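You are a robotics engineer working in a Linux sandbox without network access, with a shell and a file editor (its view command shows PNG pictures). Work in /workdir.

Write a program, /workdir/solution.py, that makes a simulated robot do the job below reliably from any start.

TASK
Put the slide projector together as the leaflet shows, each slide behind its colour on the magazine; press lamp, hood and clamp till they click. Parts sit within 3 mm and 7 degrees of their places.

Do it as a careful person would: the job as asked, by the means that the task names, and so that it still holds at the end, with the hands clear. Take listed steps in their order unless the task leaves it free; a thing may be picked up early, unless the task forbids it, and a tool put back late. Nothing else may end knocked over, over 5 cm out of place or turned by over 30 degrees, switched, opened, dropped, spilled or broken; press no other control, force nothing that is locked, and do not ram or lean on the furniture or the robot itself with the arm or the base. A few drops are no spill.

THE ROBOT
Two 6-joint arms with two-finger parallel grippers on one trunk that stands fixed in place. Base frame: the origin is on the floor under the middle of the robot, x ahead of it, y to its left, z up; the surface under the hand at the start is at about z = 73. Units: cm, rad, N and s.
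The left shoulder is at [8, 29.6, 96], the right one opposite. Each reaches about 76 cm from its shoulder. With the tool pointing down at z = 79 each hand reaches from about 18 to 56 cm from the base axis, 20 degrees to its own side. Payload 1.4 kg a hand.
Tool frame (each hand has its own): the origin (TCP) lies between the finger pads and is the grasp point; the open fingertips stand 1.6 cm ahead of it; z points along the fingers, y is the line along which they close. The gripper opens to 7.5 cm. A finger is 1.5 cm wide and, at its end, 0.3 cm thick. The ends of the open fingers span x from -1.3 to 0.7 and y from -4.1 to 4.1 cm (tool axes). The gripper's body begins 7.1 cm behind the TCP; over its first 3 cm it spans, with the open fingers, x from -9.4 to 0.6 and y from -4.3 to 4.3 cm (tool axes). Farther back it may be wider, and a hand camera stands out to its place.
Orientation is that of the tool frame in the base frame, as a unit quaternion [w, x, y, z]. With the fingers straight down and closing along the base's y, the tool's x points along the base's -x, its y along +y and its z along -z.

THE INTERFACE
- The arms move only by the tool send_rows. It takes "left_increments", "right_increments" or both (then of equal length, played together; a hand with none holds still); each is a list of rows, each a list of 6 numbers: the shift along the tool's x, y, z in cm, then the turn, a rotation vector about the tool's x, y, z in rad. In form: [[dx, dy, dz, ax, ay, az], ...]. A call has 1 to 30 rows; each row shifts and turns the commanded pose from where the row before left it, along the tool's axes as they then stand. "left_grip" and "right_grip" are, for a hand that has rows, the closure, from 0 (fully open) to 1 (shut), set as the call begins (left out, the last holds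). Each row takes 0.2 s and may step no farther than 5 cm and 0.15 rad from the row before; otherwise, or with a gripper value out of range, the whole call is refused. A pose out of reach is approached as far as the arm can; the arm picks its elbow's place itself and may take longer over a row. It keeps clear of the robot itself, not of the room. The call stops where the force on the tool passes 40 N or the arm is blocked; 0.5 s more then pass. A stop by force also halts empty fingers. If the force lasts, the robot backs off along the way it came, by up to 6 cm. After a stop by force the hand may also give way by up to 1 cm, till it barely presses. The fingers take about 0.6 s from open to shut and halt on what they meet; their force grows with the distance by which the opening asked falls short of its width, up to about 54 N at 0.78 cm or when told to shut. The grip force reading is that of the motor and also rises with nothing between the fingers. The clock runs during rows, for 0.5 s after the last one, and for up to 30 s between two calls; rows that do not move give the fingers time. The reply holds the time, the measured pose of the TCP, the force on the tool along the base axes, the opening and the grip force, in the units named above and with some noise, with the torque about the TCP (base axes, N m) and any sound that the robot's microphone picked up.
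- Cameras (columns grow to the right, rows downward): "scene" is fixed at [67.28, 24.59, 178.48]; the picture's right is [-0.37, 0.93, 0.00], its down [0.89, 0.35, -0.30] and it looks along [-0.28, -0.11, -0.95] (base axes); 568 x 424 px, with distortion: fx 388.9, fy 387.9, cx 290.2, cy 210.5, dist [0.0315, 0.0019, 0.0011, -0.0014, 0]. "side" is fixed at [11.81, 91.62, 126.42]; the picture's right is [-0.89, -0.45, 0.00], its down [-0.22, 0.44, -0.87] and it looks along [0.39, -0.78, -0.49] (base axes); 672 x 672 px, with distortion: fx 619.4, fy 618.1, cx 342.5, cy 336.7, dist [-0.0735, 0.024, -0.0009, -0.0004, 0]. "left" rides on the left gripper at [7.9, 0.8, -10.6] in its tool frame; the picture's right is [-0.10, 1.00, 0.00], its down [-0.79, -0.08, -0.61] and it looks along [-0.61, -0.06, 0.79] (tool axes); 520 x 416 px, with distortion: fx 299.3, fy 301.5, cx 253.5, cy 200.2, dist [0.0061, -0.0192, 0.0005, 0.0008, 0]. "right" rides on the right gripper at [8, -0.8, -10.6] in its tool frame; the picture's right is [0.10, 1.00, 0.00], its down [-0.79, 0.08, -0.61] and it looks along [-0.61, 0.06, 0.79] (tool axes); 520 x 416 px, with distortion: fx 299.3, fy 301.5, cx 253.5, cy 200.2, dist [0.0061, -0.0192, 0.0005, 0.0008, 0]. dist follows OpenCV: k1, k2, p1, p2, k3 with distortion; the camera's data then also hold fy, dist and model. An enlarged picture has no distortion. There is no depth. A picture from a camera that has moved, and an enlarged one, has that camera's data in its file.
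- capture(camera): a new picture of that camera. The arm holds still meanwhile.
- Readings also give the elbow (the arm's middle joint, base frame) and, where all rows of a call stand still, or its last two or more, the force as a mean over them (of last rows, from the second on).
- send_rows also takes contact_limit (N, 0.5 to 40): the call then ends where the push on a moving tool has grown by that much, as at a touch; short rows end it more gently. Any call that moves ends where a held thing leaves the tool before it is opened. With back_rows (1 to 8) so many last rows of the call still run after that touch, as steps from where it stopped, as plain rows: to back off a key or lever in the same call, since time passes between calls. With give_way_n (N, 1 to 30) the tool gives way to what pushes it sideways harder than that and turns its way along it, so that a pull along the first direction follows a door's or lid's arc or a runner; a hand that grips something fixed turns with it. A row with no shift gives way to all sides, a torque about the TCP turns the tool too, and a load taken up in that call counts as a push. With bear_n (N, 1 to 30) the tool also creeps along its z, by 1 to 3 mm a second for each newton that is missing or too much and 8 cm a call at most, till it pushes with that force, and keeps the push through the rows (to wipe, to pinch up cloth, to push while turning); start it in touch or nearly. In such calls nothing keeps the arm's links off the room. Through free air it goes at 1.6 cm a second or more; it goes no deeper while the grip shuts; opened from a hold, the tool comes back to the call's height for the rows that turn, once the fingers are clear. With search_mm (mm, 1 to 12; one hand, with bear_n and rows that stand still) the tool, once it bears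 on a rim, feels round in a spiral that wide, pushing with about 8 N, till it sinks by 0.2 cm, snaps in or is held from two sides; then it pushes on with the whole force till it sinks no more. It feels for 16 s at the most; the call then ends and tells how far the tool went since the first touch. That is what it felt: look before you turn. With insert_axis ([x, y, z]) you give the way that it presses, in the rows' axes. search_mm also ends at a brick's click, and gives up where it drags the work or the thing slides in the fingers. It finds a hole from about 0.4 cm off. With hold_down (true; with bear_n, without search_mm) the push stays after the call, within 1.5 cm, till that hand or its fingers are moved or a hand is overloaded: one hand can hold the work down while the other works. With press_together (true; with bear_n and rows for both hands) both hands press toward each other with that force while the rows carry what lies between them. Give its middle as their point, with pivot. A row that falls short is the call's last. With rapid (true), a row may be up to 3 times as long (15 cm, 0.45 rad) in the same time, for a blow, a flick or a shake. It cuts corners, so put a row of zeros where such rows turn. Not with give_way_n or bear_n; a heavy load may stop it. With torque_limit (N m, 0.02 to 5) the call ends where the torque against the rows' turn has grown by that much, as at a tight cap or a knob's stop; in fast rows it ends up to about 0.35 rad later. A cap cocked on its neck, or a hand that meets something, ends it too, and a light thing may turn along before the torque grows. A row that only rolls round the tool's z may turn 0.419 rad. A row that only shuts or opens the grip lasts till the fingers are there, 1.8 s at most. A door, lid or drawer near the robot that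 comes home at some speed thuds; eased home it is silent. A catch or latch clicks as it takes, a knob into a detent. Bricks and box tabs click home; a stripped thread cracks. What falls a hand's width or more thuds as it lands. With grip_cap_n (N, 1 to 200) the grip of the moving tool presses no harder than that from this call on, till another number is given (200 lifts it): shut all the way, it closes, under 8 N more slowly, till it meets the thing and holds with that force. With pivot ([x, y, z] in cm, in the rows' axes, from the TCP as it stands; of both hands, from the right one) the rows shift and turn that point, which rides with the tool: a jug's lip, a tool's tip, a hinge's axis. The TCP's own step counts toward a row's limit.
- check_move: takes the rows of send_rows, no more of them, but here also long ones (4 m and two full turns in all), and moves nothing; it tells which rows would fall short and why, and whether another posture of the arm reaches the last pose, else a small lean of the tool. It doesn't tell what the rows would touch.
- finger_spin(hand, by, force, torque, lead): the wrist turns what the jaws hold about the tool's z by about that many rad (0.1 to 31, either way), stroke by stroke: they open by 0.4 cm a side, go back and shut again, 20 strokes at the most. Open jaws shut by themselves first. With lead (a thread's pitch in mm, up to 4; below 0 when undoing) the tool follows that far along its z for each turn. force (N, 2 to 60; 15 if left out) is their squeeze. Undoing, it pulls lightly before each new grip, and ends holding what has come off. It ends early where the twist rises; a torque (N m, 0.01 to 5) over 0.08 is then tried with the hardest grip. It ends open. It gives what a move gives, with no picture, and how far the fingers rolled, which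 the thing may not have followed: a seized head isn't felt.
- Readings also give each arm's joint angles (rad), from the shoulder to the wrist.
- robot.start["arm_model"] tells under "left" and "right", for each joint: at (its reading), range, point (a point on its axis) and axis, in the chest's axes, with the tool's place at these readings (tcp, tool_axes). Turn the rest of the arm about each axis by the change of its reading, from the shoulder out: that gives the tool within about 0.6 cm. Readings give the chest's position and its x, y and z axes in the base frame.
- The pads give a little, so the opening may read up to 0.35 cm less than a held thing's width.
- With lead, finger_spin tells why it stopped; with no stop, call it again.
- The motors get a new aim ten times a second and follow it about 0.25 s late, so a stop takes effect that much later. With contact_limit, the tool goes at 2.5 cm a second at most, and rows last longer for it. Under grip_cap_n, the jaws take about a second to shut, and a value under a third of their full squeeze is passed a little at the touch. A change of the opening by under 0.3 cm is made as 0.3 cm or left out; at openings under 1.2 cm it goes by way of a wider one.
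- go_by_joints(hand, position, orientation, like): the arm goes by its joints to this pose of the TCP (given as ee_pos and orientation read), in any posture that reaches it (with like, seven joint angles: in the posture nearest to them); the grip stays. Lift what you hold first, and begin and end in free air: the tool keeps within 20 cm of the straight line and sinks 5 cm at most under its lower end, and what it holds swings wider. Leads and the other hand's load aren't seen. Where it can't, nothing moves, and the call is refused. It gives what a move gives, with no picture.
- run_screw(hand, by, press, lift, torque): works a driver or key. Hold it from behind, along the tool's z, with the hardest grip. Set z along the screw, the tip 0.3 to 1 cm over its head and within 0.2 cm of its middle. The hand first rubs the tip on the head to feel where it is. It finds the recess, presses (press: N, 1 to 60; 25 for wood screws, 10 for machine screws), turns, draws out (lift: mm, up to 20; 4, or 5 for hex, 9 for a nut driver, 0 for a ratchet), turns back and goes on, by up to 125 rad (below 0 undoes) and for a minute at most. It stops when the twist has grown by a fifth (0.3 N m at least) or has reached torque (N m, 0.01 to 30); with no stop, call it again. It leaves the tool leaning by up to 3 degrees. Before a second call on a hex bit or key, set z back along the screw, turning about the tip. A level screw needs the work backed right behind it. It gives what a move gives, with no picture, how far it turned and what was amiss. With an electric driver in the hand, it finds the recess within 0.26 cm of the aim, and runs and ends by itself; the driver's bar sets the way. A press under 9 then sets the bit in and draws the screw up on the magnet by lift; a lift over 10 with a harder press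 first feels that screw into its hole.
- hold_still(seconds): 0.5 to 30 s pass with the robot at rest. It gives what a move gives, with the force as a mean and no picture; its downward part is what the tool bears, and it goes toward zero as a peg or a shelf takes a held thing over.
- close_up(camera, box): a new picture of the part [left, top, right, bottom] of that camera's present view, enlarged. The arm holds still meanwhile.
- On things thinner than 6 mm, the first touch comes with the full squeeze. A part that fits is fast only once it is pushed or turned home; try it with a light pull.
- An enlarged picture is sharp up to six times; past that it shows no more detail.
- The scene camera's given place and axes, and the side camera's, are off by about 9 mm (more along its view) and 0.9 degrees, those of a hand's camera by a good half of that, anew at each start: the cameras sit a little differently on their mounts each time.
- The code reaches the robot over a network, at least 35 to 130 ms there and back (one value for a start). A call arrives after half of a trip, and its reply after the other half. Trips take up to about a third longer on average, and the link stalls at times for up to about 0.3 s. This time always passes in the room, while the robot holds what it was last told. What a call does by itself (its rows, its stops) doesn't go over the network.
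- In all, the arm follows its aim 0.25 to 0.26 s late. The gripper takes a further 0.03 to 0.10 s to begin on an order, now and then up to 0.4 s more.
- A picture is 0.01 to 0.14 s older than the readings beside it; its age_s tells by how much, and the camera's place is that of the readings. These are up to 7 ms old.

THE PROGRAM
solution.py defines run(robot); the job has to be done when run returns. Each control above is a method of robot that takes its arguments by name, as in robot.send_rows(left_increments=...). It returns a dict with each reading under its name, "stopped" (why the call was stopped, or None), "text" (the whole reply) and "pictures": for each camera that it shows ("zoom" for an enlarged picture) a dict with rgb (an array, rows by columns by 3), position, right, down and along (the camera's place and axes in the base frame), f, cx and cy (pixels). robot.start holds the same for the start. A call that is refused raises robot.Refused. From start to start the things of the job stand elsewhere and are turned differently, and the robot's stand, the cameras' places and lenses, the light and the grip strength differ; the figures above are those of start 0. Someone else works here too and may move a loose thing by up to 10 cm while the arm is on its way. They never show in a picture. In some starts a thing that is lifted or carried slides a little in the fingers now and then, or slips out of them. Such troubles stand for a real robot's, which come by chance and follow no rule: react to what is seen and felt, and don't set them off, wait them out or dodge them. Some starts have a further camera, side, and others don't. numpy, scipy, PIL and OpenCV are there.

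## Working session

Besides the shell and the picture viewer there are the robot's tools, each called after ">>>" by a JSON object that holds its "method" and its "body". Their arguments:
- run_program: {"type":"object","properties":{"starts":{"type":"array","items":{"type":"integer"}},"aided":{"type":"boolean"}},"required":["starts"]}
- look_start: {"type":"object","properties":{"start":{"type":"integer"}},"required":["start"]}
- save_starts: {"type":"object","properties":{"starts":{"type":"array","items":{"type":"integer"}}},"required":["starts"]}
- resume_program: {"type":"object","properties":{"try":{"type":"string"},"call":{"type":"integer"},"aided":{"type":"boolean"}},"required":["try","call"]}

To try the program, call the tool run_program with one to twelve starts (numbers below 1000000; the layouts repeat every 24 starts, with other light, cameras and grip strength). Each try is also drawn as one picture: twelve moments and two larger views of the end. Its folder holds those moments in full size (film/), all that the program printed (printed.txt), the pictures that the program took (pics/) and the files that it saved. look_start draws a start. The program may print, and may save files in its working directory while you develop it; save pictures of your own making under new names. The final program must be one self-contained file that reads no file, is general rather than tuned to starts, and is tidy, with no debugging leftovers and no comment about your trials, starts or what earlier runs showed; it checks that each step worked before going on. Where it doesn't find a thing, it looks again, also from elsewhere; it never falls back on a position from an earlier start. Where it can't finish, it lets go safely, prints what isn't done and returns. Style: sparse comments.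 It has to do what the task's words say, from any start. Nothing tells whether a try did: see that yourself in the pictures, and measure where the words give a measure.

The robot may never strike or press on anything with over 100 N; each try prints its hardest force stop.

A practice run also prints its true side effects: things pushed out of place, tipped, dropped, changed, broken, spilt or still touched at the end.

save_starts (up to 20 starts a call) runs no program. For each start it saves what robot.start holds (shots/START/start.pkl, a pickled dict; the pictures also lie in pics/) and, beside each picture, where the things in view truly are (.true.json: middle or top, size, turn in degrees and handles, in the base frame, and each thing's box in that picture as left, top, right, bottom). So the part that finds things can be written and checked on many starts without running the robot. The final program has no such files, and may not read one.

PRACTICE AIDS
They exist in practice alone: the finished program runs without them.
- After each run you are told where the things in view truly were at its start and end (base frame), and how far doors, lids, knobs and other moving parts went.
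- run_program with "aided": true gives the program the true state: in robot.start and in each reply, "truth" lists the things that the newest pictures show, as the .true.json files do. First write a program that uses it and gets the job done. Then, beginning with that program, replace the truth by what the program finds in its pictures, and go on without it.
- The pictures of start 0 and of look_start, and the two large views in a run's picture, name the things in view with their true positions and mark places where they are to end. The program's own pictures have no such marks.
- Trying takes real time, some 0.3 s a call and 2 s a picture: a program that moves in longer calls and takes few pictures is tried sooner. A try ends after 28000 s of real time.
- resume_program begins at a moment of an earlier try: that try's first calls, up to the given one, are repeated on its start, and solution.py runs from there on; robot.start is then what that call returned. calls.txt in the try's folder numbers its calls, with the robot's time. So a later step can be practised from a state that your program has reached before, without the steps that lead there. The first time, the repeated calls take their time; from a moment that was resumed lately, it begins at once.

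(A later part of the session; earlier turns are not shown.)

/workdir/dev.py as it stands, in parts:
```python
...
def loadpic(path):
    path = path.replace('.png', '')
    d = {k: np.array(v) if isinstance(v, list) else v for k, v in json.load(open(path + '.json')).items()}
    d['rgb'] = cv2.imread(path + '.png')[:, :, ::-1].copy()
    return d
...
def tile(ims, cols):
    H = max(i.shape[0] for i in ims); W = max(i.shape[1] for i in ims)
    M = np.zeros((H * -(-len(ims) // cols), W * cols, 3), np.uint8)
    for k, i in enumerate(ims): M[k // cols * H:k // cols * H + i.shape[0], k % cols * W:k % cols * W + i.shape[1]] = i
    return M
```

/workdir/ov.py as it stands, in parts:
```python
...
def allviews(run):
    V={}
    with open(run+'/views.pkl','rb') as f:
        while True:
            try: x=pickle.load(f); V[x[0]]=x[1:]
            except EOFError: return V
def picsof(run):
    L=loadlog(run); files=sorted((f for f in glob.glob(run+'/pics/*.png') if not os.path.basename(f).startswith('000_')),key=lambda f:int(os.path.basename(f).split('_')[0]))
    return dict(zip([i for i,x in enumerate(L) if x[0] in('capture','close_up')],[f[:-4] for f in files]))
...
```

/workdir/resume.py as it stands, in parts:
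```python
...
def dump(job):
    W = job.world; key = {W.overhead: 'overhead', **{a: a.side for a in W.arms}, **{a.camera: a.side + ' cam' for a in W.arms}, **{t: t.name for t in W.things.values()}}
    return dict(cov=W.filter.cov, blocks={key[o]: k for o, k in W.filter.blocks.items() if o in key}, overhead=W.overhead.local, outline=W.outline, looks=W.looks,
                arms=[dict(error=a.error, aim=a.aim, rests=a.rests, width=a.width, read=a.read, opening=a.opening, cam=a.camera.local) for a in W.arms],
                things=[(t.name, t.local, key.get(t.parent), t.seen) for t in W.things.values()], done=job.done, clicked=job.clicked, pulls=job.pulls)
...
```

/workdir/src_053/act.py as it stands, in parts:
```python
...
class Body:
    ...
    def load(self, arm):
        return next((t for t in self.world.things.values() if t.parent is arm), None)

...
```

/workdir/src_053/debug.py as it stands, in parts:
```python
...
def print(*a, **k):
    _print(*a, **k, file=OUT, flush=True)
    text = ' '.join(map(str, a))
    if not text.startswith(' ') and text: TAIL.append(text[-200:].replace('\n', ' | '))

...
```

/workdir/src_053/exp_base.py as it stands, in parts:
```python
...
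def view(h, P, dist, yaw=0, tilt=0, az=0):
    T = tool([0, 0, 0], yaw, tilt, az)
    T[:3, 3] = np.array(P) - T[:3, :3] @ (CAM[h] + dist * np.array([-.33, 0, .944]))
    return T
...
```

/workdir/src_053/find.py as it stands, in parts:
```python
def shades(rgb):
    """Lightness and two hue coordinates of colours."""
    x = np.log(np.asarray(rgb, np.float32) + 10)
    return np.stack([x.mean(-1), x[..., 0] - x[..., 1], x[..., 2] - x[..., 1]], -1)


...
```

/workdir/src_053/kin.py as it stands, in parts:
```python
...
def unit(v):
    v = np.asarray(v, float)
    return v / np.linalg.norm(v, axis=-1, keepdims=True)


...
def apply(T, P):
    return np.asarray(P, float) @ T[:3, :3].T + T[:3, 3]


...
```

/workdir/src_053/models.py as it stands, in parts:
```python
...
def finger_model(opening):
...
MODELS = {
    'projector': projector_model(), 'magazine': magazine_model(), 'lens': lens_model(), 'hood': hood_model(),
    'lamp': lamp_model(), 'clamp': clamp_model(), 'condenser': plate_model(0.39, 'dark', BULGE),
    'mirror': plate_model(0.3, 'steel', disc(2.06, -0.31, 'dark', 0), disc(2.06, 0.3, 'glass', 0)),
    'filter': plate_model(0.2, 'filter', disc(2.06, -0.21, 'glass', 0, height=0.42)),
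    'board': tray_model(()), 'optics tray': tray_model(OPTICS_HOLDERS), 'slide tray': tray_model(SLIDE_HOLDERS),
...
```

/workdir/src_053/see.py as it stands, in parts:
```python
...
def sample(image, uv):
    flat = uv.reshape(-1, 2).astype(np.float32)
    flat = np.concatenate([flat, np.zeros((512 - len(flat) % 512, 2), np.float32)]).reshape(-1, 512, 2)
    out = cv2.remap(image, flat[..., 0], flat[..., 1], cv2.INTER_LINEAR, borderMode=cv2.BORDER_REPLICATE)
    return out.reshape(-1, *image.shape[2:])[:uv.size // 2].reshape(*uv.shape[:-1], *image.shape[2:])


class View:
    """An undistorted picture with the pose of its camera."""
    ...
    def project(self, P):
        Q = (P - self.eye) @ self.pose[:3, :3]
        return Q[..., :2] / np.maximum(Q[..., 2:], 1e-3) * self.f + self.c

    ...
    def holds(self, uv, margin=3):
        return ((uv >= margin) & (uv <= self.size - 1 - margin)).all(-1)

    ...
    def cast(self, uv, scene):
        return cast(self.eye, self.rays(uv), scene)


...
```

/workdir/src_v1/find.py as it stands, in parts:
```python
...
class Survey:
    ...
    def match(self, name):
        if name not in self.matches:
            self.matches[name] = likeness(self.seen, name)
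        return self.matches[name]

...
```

```bash
cd /workdir; sed -n 255,320p src/plan.py; grep -n "def views_of" -A28 src/act.py; grep -n "def inspect" -A12 src/act.py; grep -n "def hidden" -A8 src/act.py; grep -n "def search" -A26 src/act.py; grep -n "def sample" -A8 src/see.py; grep -n "def shades" -A6 src/*.py; grep -n "def cast" -A22 src/*.py
```

```text
    ring = np.column_stack([circle(size + 0.3, n=8), np.zeros(8)])
    spots = [(x, y, level) for x in np.arange(27, 70, 2.0) for y in np.arange(-58, 74, 2.0) for level in [world.level([x, y, TOP])]
             if inside(world, (x, y)) > size + 3 and (world.level(ring + [x, y, TOP]) == level).all()]
    T, room = np.array([shift(p) for p in spots]), np.zeros(len(spots))
    for radius in [0.4 * size, *(size + np.arange(0, 8))]:
        points = np.array([(x, y, z + 0.25 * max(radius - size, 0)) for x, y in circle(radius, n=int(4 * radius) + 4) for z in (0.7, 2.5)])
        free = clearance(T, points, 0.55, scene) > 0
        T, room = (T[free], room[free]) if radius <= size + 0.1 else (T, room + free * (room >= radius - size - 1.1))
    spots, chosen = T[:, :3, 3], []
    reaches = [reach_to(arm, spots) for arm in world.arms]
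    for reach, count in zip([*reaches, np.maximum(*reaches)], (8, 16, 19)):
        for P in spots[np.argsort(np.maximum(reach - 50, 0) ** 2 / 25 + np.maximum(34 - reach, 0) + 0.08 * np.linalg.norm(spots - thing.centre, axis=1) - room)]:
            if len(chosen) < count and all(np.linalg.norm(P - Q) > 5 for Q in chosen):
                chosen.append(P)
    return chosen


def rests(world, thing, scene):
    """Stations at which a part can be put down to be taken anew."""
    kind, model, skin, out = thing.kind, thing.model, thing.model.skin(0.8), []
    for P in free_spots(world, thing, scene):
        poses = np.array([resting(model, (heading @ S)[:3, :3], P) for S in STANDS[kind] for heading in spins(EZ, 18)])
        room = clearance(raised(poses, 1.0 * EZ), skin, 0.8, scene)
        far = 0.015 * np.linalg.norm(P - thing.centre) + 1.0 * (P[2] > TOP + BOARD + 1)
        for T in poses[room > 0]:
            if (world.level(apply(T, 0.3 * model.centre + 0.7 * model.corners)) == P[2]).all():
                out.append(Station(kind, [T @ S for S in twists(kind)], extra=far + 2 * (kind in ('hood', 'magazine') and T[2, 2] < 0.9)))
    for name, place, half, stop in HOLDERS:
        if name in world.things and kind in PLATES and 0.06 < half - model.high[0, 0] < 0.2:
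            T = world[name].pose @ shift(place)
            if clearance(raised(T, 1.0 * EZ), skin, 0.5, world.scene([thing, world[name]]))[0] > 0:
                out += [Station(kind, [T @ S], DROP_GAP, 0.5 + (name == 'projector'), world[name], (stop,)) for S in SQUARE]
    return out


class Move:
    """One pick and place: the arm, the grasp, the two stations and the cost of all that is still to do."""

    def __init__(self, a, g, first, second, cost):
        self.a, self.g, self.first, self.second, self.cost = a, g, first, second, cost


class Stroke(Move):
    """A move in which the fingertips, bearing down with some force or none, lead a part along a way."""

    def __init__(self, a, first, end, cost, way, force):
        super().__init__(a, 0, first, end, cost)
        self.way, self.force = way, force


def cheapest(cost):
    return np.unravel_index(cost.argmin(), cost.shape)


def shortlist(grasps, stations, ends):
    """For each turn of the tool, the grasps that best suit a way of resting together with another one or with an end."""
    ways = {tuple(s.poses[0][2, :3].round(1)): s for s in stations}.values()
    T = [s.poses[:, None] @ grasps.poses for s in ways]
    low = [(P[..., 2, :3] @ HULL.T).min(-1) + P[..., 2, 3] - (s.model.points @ s.poses[0][2, :3]).min() - s.poses[0][2, 3] for s, P in zip(ways, T)]
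    stands = [np.where((h > -0.05) & (P[..., 2, 2] < -0.3), 3 * np.maximum(0.3 - h, 0), np.inf).min(0) for h, P in zip(low, T)]
    turns = np.unique(np.column_stack([grasps.poses[:, :3, 1:3].reshape(-1, 6), grasps.widths]).round(2) + 0.0, axis=0, return_inverse=True)[1].ravel()
    wanted = []
    for first, second in product(stands, [*stands, *ends]):
        cost = first + second + grasps.costs
        order = np.argsort(cost)[:np.isfinite(cost).sum()]
        wanted.append(order[np.unique(turns[order], return_index=True)[1]])
319:    def views_of(self, thing):
320-        """Fits of a thing: from where the hands are, from other sides, and from overhead."""
321-        eyes = []
322-        for arm in sorted(self.arms, key=lambda arm: np.linalg.norm(arm.pose[:3, 3] - thing.centre)):
323-            if self.sees(arm, thing.centre):
324-                eyes.append(arm.camera.pose[:3, 3])
325-                yield self.inspect(arm, thing)
326-        for _ in range(3):
327-            targets, scene = apply(thing.pose, thing.model.skin(2.0)), self.world.scene([thing])
328-            cost = lambda eye, T: 3 * self.hidden(eye, targets, scene) + sum(max(unit(eye - thing.centre) @ unit(e - thing.centre), 0) ** 6 for e in eyes)
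329-            if arm := self.go_and_see(thing.centre, (22, 32, 45), (20, 35, 50), cost):
330-                eyes.append(arm.camera.pose[:3, 3])
331-                yield self.inspect(arm, thing)
332-        yield self.inspect_from_above(thing)
333-
334-    def search(self, name, spots=()):
335-        """Looks for a thing with the hands' cameras: where it was last seen, and then at some spots."""
336-        hint = self.world.last_seen.get(name, np.array([50, 0, TOP]))
337-        for point in [np.array([*hint[:2], TOP])] * 2 + sorted(spots, key=lambda P: np.linalg.norm(P - hint)):
338-            fresh = lambda eye, T: 2 * (gap(eye, np.array([arm.camera.pose[:3, 3] for arm in self.arms])) < 15)
339-            if arm := self.go_and_see(point, (30, 38), (10, 25, 40), fresh):
340-                view = self.look(arm, point, 16)
341-                self.world.observe(view, arm.camera)
342-                survey = Survey(view)
343-                for model, pose in self.world.scene(hands=True):
344-                    if not any(model is MODELS[tray] for tray in ('optics tray', 'slide tray')):
345-                        survey.take(model, pose, 0 if model is MODELS['projector'] else -1)
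346-                if self.world.discover(survey, arm.camera, name, 0.45):
347-                    return True
306:    def inspect(self, arm, thing, point=None):
307-        view = self.look(arm, thing.centre if point is None else point, min(thing.model.radius, 11) + 3.5)
308-        return self.world.observe(view, arm.camera, thing)
309-
310:    def inspect_from_above(self, thing):
311-        wide = View(self.robot.start['pictures']['scene'], self.world.overhead.pose)
312-        size = wide.size * 30 * wide.f / wide.depth(thing.centre) / wide.size[1]
313-        corner = np.clip(wide.project(thing.centre) - size / 2, 0, wide.size - size)
314-        return self.world.observe(View(self.zoom('scene', corner, size), wide.pose), self.world.overhead, thing)
315-
316-    def hidden(self, eye, targets, scene):
317-        return (cast(eye, unit(targets - eye), scene)[0] < np.linalg.norm(targets - eye, axis=1) - 0.7).mean()
318-
319-    def views_of(self, thing):
320-        """Fits of a thing: from where the hands are, from other sides, and from overhead."""
321-        eyes = []
322-        for arm in sorted(self.arms, key=lambda arm: np.linalg.norm(arm.pose[:3, 3] - thing.centre)):
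316:    def hidden(self, eye, targets, scene):
317-        return (cast(eye, unit(targets - eye), scene)[0] < np.linalg.norm(targets - eye, axis=1) - 0.7).mean()
318-
319-    def views_of(self, thing):
320-        """Fits of a thing: from where the hands are, from other sides, and from overhead."""
321-        eyes = []
322-        for arm in sorted(self.arms, key=lambda arm: np.linalg.norm(arm.pose[:3, 3] - thing.centre)):
323-            if self.sees(arm, thing.centre):
324-                eyes.append(arm.camera.pose[:3, 3])
334:    def search(self, name, spots=()):
335-        """Looks for a thing with the hands' cameras: where it was last seen, and then at some spots."""
336-        hint = self.world.last_seen.get(name, np.array([50, 0, TOP]))
337-        for point in [np.array([*hint[:2], TOP])] * 2 + sorted(spots, key=lambda P: np.linalg.norm(P - hint)):
338-            fresh = lambda eye, T: 2 * (gap(eye, np.array([arm.camera.pose[:3, 3] for arm in self.arms])) < 15)
339-            if arm := self.go_and_see(point, (30, 38), (10, 25, 40), fresh):
340-                view = self.look(arm, point, 16)
341-                self.world.observe(view, arm.camera)
342-                survey = Survey(view)
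343-                for model, pose in self.world.scene(hands=True):
344-                    if not any(model is MODELS[tray] for tray in ('optics tray', 'slide tray')):
345-                        survey.take(model, pose, 0 if model is MODELS['projector'] else -1)
346-                if self.world.discover(survey, arm.camera, name, 0.45):
347-                    return True
348-        return False
12:def sample(image, uv):
13-    flat = uv.reshape(-1, 2).astype(np.float32)
14-    flat = np.concatenate([flat, np.zeros((512 - len(flat) % 512, 2), np.float32)]).reshape(-1, 512, 2)
15-    out = cv2.remap(image, flat[..., 0], flat[..., 1], cv2.INTER_LINEAR, borderMode=cv2.BORDER_REPLICATE)
16-    return out.reshape(-1, *image.shape[2:])[:uv.size // 2].reshape(*uv.shape[:-1], *image.shape[2:])
17-
18-
19-class View:
20-    """An undistorted picture with the pose of its camera."""
src/find.py:3:def shades(rgb):
src/find.py-4-    """Lightness and two hue coordinates of colours."""
src/find.py-5-    x = np.log(np.asarray(rgb, np.float32) + 10)
src/find.py-6-    return np.stack([x.mean(-1), x[..., 0] - x[..., 1], x[..., 2] - x[..., 1]], -1)
src/find.py-7-
src/find.py-8-
src/find.py-9-SHADES = shades(list(COLOURS.values()))
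src/find.py:27:def cast_of_light(seen):
src/find.py-28-    """How far the greenest large part of a view, which is the table, is off the table's own shade."""
src/find.py-29-    few = cv2.blur(seen, (5, 5))[::5, ::5].reshape(-1, 3)
src/find.py-30-    greenness = few @ [0, -1, -0.5]
src/find.py-31-    green = few[greenness > max(np.percentile(greenness, 96) - 0.11, 0.12)]
src/find.py-32-    return np.median(green, 0) - SHADES[PAINTS['table']] if len(green) > 200 else 0
src/find.py-33-
src/find.py-34-
src/find.py-35-def headings(ways, step=12):
src/find.py-36-    """Each way of resting (axis and angle of its tilt, and the turn that repeats it) at every heading."""
src/find.py-37-    return [rot(EZ, np.radians(a)) @ rot(axis, np.radians(tilt)) for axis, tilt, period in ways for a in np.arange(0, period, step)]
src/find.py-38-
src/find.py-39-
src/find.py-40-PLATE_RESTS = headings([(EY, 0, 180), (EY, 90, 90), (EY, 45, 360)])
src/find.py-41-BOX_RESTS = [(EX, 0, 360), (EX, 90, 360), (EX, 180, 360), (EX, 270, 360), (EY, -90, 360)]
src/find.py-42-RESTS = {
src/find.py-43-    'projector': headings([(EY, 0, 360)]), 'board': headings([(EY, 0, 180)]),
src/find.py-44-    'leaflet': [rot(EZ, a) for a in np.radians(np.arange(-24, 25, 6))],
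src/find.py-45-    'hood': headings([*BOX_RESTS, (EY, 90, 360), (EX, 135, 360), (EX, -135, 360)]), 'magazine': headings(BOX_RESTS),
src/find.py-46-    'lens': headings([(EY, 0, 360), (EY, 25, 360), (EY, -25, 360), (EY, 90, 1), (EY, -90, 1)]),
src/find.py-47-    'clamp': headings([(EY, 90, 360), (EY, 0, 180), (EY, 180, 180), (EX, 90, 360)]), 'lamp': headings([(EY, 90, 360), (EY, 0, 1)]),
src/find.py-48-    'mirror': headings([(EY, 0, 360), (EY, 90, 90), (EY, -90, 90)]),
src/find.py-49-    'condenser': PLATE_RESTS, 'filter': PLATE_RESTS, **{c: [R @ rot(EX, spin) for R in PLATE_RESTS for spin in (0, np.pi / 2)] for c in LABELS}}
--
src/see.py:53:    def cast(self, uv, scene):
src/see.py-54-        return cast(self.eye, self.rays(uv), scene)
src/see.py-55-
src/see.py-56-
src/see.py-57-class Edges:
src/see.py-58-    """Points along the edges of a model that a view should show, with the step in colour expected at each."""
src/see.py-59-
src/see.py-60-    def __init__(self, view, model, T, others=(), spacing=6.0, limit=900, gap=1.5):
src/see.py-61-        eye = apply(inv(T), view.eye)
src/see.py-62-        f1, f2 = ((eye - model.a) * model.n1).sum(1) > 0, ((eye - model.a) * model.n2).sum(1) > 0
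src/see.py-63-        A, B = apply(T, model.a), apply(T, model.b)
src/see.py-64-        index = np.flatnonzero(((f1 != f2) | (model.crease & f1)) & (view.depth(A) > 1) & (view.depth(B) > 1))
src/see.py-65-        length = np.minimum(np.linalg.norm(view.project(A[index]) - view.project(B[index]), axis=1), 2000)
src/see.py-66-        ends = np.cumsum(length)
src/see.py-67-        at = np.arange(spacing / 2, ends[-1] if len(ends) else 0, spacing)
src/see.py-68-        k = np.searchsorted(ends, at)
src/see.py-69-        index, part = index[k], 1 - (ends[k] - at) / length[k]
src/see.py-70-        P = A[index] + (B - A)[index] * part[:, None]
src/see.py-71-        keep = np.flatnonzero(view.holds(view.project(P), 5))
src/see.py-72-        keep = keep[np.linspace(0, len(keep) - 1, min(len(keep), 2 * limit)).astype(int)]
src/see.py-73-        self.index, self.part, self.model = index[keep], part[keep], model
src/see.py-74-        P, uv, normal = self.place(view, T)
src/see.py-75-        n = len(P)
--
src/shape.py:131:def cast(origin, rays, scene):
src/shape.py-132-    """First hits of unit rays on a list of (model, pose) before the table: range, model, solid, paint and normal."""
src/shape.py-133-    n = len(rays)
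src/shape.py-134-    reach, normal = np.full(n, 1e4), np.tile(EZ, (n, 1))
src/shape.py-135-    which, solid, paint = np.full(n, -1), np.full(n, -1), np.where(rays[:, 2] < -0.2, PAINTS['table'], 0)
src/shape.py-136-    for k, (model, T) in enumerate(scene):
src/shape.py-137-        o, D = (origin - T[:3, 3]) @ T[:3, :3], rays @ T[:3, :3]
src/shape.py-138-        c = model.centre - o
src/shape.py-139-        near = np.flatnonzero(c @ c - (D @ c) ** 2 < model.radius ** 2)
src/shape.py-140-        if not len(near):
src/shape.py-141-            continue
src/shape.py-142-        slope = (1 / (D[near] + 1e-9)).astype(np.float32)
src/shape.py-143-        enter, leave = -np.inf, np.inf
src/shape.py-144-        for i in range(3):
src/shape.py-145-            t0 = (model.low[:, i] - o[i] - 1e-3).astype(np.float32)[:, None] * slope[:, i]
src/shape.py-146-            t1 = (model.high[:, i] - o[i] + 1e-3).astype(np.float32)[:, None] * slope[:, i]
src/shape.py-147-            enter, leave = np.maximum(enter, np.minimum(t0, t1)), np.minimum(leave, np.maximum(t0, t1))
src/shape.py-148-        inside = (enter < leave) & (leave > 0) & (enter < reach[near])
src/shape.py-149-        for j in np.flatnonzero(inside.any(1)):
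src/shape.py-150-            s, i = model.solids[j], near[inside[j]]
src/shape.py-151-            along = D[i] @ s.normals.T + 1e-12
src/shape.py-152-            t = (s.offsets - s.normals @ o) / along
src/shape.py-153-            front = np.where(along < 0, t, -np.inf)
```

```bash
cd /workdir; cat t51.py; cat d2.py; cat t56.py; cat vstate.py; grep -l "\(red\|orange\|yellow\|green\|blue\|purple\|white\) slipped" runs/0[345]*/trace.txt runs/052*/printed.txt
```

```text
# plan chains for toppled parts: python t51.py RUN n name
from lib import *
from vstate import *
import time
def chain(job,t,verbose=True):
    W=job.world; out=''
    for _ in range(6):
        t0=time.time(); goal=job.goal(t); m=plan_pick(W,t,goal,0)
        if isinstance(m,Stroke): out+=f' stroke{m.force}'; t.local=m.second.pose; continue
        if not np.isfinite(m.cost): return out+' NO WAY '+('s' if np.isinf(m.first.cost.min()) else '')+('g' if np.isinf(goal.cost.min()) else '')
        tilt=lambda st: np.degrees(np.arccos(-st.tool(m.a,m.g)[0][2,2]))
        t.local=m.second.poses[m.second.best[m.a,m.g]]
        out+=f" | {'LR'[m.a]} w{m.first.grasps.widths[m.g]} c{m.cost:.1f} {tilt(m.first):.0f}>{tilt(m.second):.0f} up{t.local[2,:3].round().astype(int)} {time.time()-t0:.1f}s"
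        if m.second is goal: return out
    return out+' LONG'
if __name__=='__main__':
  for a in sys.argv[2:]:
    run,n=a.split(':'); job=job_from_views(run,int(n),globals()); t=job.world[sys.argv[1]]; print(a,t.pose[2,:3].round(1),chain(job,t))

DROP = [*SEATS, *LABELS[::2]]
_deliver = Job.deliver
def deliver(self, thing):
    if thing.name in DROP:
        DROP.remove(thing.name)
        arm, rng = thing.parent, np.random.default_rng(int(self.robot.start['pictures']['scene']['rgb'].sum()) + len(DROP))
        seat = self.seats[thing.name]; goal = self.world[seat.holder].pose @ seat.pose
        far = rng.random() < 0.35
        for k in range(200):
            T = raised(arm.pose, (goal[:3, 3] - thing.pose[:3, 3]) * [1, 1, 0] * rng.uniform(0, 0.9) * far + rng.uniform(-1, 1, 3) * [0.6, 0.6, 3 + k / 20])
            if np.isfinite(ease(arm, T[None], 0)[0]) and self.room(arm, [T], min(arm.opening + 2, 7.5))[0] > 1.4:
                with suppress(NoWay):
                    self.travel(arm, T); break
        print(' drop', thing.name, thing.centre.round(), thing.pose[2, :3].round(1), LOG.n)
        self.grip(arm, min(arm.opening + 2, 7.5)); self.send(arm, shaken(arm, [arm.aim] * 8, [4] * 7 + [0])); self.world.forget(thing)
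        raise Trouble(' dropped')
    return _deliver(self, thing)
Job.deliver = deliver
_fit = Job.fit_parts
GAVE_UP = set()
def fit_parts(self):
    while True:
        self.done |= GAVE_UP
        try: return _fit(self)
        except Stuck as e:
            name = next(name for name in self.seats if name not in self.done)
            print('GAVE UP', e, LOG.n); GAVE_UP.add(name); self.finish()
            if name == 'magazine': raise
Job.fit_parts = fit_parts
TRIES = 14
_run2 = run
def run(robot):
    global _print
    say, _print = _print, lambda *a, **k: say(*a, **k) if 'file' in k else None
    _run2(robot)
    say(*[t for t in TAIL if t.startswith(('GAVE', 'Traceback', 'cpu')) or 'Error' in t], sep='\n')
# offline job on the 24 real layouts
from t53 import *
for s in map(int,sys.argv[1:]):
    t0=time.time(); job=Job(type('R',(),{'start':startof(s)})); W=job.world; W.outline=DET[s][1]
    for n,T in DET[s][0].items(): W.put(n,T,spread(.1,1))
    for n in ('mirror','filter',*LABELS): W[n].parent=Place(np.eye(4))
    job.seats|={c:Seat('magazine',(SLIDE_SLOTS[k],0,2.875),(2.7,)) for k,c in enumerate(LABELS) if k in(0,6)}
    print(s,play(job),f'{time.time()-t0:.0f}s',flush=True)
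# job_from_views(run, n, ns): a Job with the believed poses of the first view at or after call n (arm errors zero)
import pickle, numpy as np
from dev import loadlog
def views(run):
    out=[]
    with open(f'/workdir/runs/{run}/views.pkl','rb') as f:
        while True:
            try: out.append(pickle.load(f))
            except EOFError: return out
def job_from_views(run,n,ns,held=None,side=None):
    start=pickle.load(open(f'/workdir/runs/{run}/log.pkl','rb'))[2]
    for c,p in start['pictures'].items(): p['rgb']=np.zeros((416,520,3) if c in('left','right') else (424,568,3),np.uint8)
    job=ns['Job'](type('R',(),{'start':start})); W=job.world
    k,_,things,arms=next(v for v in views(run) if v[0]>=n)
    for a,(T,op) in zip(W.arms,arms): a.set(T); a.aim=T; a.opening=a.width=op
    for name,T in things.items(): W.put(name,T,ns['spread'](.1,1),W.arms[side] if name==held else None)
    W.outline=pickle.load(open(f"/workdir/v/det{int(run.split('start')[1])%24}.pkl",'rb'))[1]
    return job
runs/030_start102/trace.txt
runs/049_start181/trace.txt
runs/052_start207/printed.txt
```

```bash
cd /workdir; export OMP_NUM_THREADS=1 OPENBLAS_NUM_THREADS=1; grep -n "class Thing" -A16 src/world.py; ls runs/051_start2/pics | wc -l; ls runs/049_start181/pics | wc -l; cat > t71.py <<'E'
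# t71.py RUN... : sky vector in each focus view of a slide
from ov import *
import re
FILM = np.array(list(product([0], np.linspace(-0.9, 0.9, 5), np.linspace(-0.9, 0.9, 5))))
ims=[]; allv=[]
for run in sys.argv[1:]:
    V=allviews(run); P=picsof(run); last=None
    for line in open(run+'/trace.txt'):
        m=re.match(r'\s+@(\d+) .*\*(red|orange|yellow|green|blue|purple|white)(\S*) ([\d.]+)/(\d+)',line)
        if not m or m[3]: continue
        n,c=int(m[1]),m[2]
        if n not in V or n not in P: continue
        pose,things,arms=V[n]; T=things[c]; view=View(loadpic(P[n]),pose)
        cos=unit(view.eye-T[:3,3])@T[:3,0]
        if abs(cos)<0.3: continue
        pts=apply(T,FILM+[0.16*np.sign(cos),0,0])
        scene=[(MODELS[q.rstrip(' 12')],X) for q,X in things.items() if q not in('leaflet',c)]+[(finger_model(round(o,2)),X) for X,o in arms]
        clear=cast(view.eye,unit(pts-view.eye),scene)[0]>np.linalg.norm(pts-view.eye,axis=1)-0.7
        clear&=view.holds(view.project(pts),0); clear&=clear[::-1]
        L=shades(sample(view.rgb,view.project(pts)))[:,0]
        sky=(clear*L)@FILM/len(FILM)
        allv.append((run,n,c,cos,clear.mean(),sky,T[2,:3]))
        if os.environ.get('FLAT') and abs(T[2,0])>0.8 and T[2,3]<78 and last!=(c,tuple(T[:3,3].round(-1))):
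            last=(c,tuple(T[:3,3].round(-1)))
            g=np.linspace(-2.8,2.8,130); Y,Z=np.meshgrid(g,-g)
            im=np.ascontiguousarray(sample(view.rgb,view.project(apply(T,np.stack([0*Y+0.16*np.sign(cos),Y,Z],-1)))).astype(np.uint8))
            cv2.arrowedLine(im,(65,65),(int(65+250*sky[1]),int(65-250*sky[2])),(255,255,255),1); cv2.putText(im,f"{run.split('start')[1]}:{n}",(2,12),0,0.4,(255,255,0)); ims.append(im[...,::-1])
pickle.dump(allv,open('v/t71.pkl','wb'))
if ims: cv2.imwrite('v/a.png',tile(ims,9))
print(len(allv))
E
FLAT=1 python t71.py runs/051_start* runs/049_start181
```

```text
75:class Thing(Place):
76-    def __init__(self, name, pose):
77-        super().__init__(pose)
78-        self.name, self.kind = name, name.rstrip(' 12')
79-        self.model, self.seen = MODELS[self.kind], 0
80-
81-    @property
82-    def centre(self):
83-        return apply(self.pose, self.model.centre)
84-
85-
86-def pose_of(picture):
87-    return frame(Rot.from_matrix(np.stack([picture[k] for k in ('right', 'down', 'along')], 1)).as_matrix(), picture['position'])
88-
89-
90-class Arm:
91-    """Where a hand truly is, from its readings and the estimated errors of its joints and its mounting."""
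882
508
452
```

View /workdir/v/a.png

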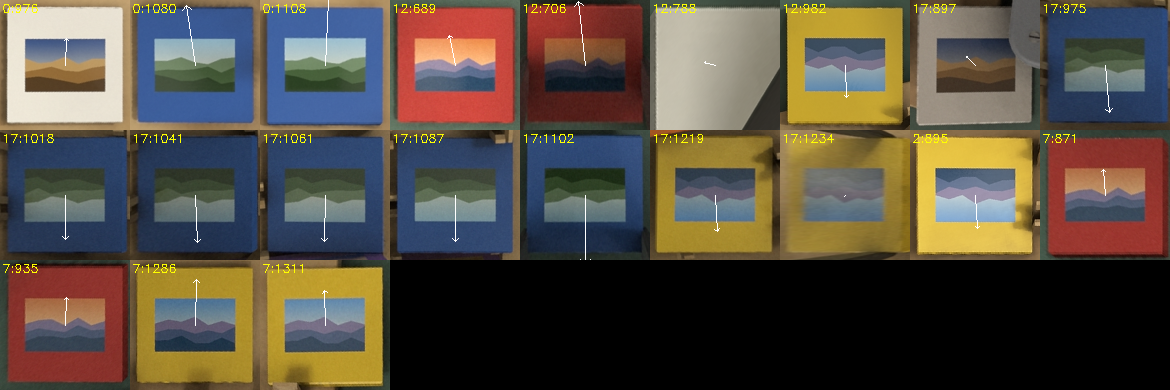

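```bash
cd /workdir; export OMP_NUM_THREADS=1 OPENBLAS_NUM_THREADS=1; python t71.py runs/053_start* runs/047_start*; python - <<'E'
import pickle,numpy as np
A=pickle.load(open('v/t71.pkl','rb'))
for c in ('red','orange','yellow','green','blue','purple','white'):
    v=np.array([(a[5][2],a[4],abs(a[3])) for a in A if a[2]==c and a[4]>0.1])
    print(c,len(v),np.percentile(v[:,0],[0,2,10,50,90]).round(3), 'clear>.8,cos>.5:',np.percentile(v[(v[:,1]>.8)&(v[:,2]>.5),0],[0,2,10,50]).round(3))
print([(a[0],a[1],a[2],round(a[3],2),a[4],a[5][2].round(3)) for a in A if a[5][2]<-0.002])
E
```

```text
583
red 56 [-0.058 -0.049  0.003  0.109  0.231] clear>.8,cos>.5: [0.006 0.018 0.086 0.126]
orange 48 [0.049 0.057 0.065 0.11  0.191] clear>.8,cos>.5: [0.082 0.083 0.095 0.123]
yellow 44 [0.073 0.073 0.08  0.149 0.251] clear>.8,cos>.5: [0.123 0.124 0.127 0.158]
green 72 [0.    0.074 0.075 0.158 0.231] clear>.8,cos>.5: [0.086 0.099 0.116 0.193]
blue 48 [-0.034  0.012  0.064  0.223  0.291] clear>.8,cos>.5: [0.161 0.174 0.194 0.238]
purple 48 [-0.002  0.049  0.061  0.138  0.209] clear>.8,cos>.5: [0.078 0.106 0.121 0.146]
white 58 [-0.045 -0.027  0.002  0.075  0.16 ] clear>.8,cos>.5: [0.021 0.026 0.062 0.089]
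[('runs/053_start208', 598, 'white', np.float64(0.34), np.float64(0.6), np.float64(-0.029)), ('runs/053_start214', 698, 'red', np.float64(-0.34), np.float64(0.6), np.float64(-0.006)), ('runs/053_start214', 704, 'blue', np.float64(-0.35), np.float64(0.84), np.float64(-0.034)), ('runs/053_start215', 616, 'red', np.float64(0.32), np.float64(0.92), np.float64(-0.054)), ('runs/053_start220', 633, 'white', np.float64(-0.3), np.float64(1.0), np.float64(-0.015)), ('runs/053_start220', 640, 'purple', np.float64(-0.37), np.float64(0.6), np.float64(-0.002)), ('runs/053_start221', 755, 'red', np.float64(0.36), np.float64(0.16), np.float64(-0.003)), ('runs/047_start1025', 564, 'red', np.float64(0.4), np.float64(0.36), np.float64(-0.058)), ('runs/047_start1061', 696, 'white', np.float64(0.34), np.float64(0.76), np.float64(-0.045))]
```

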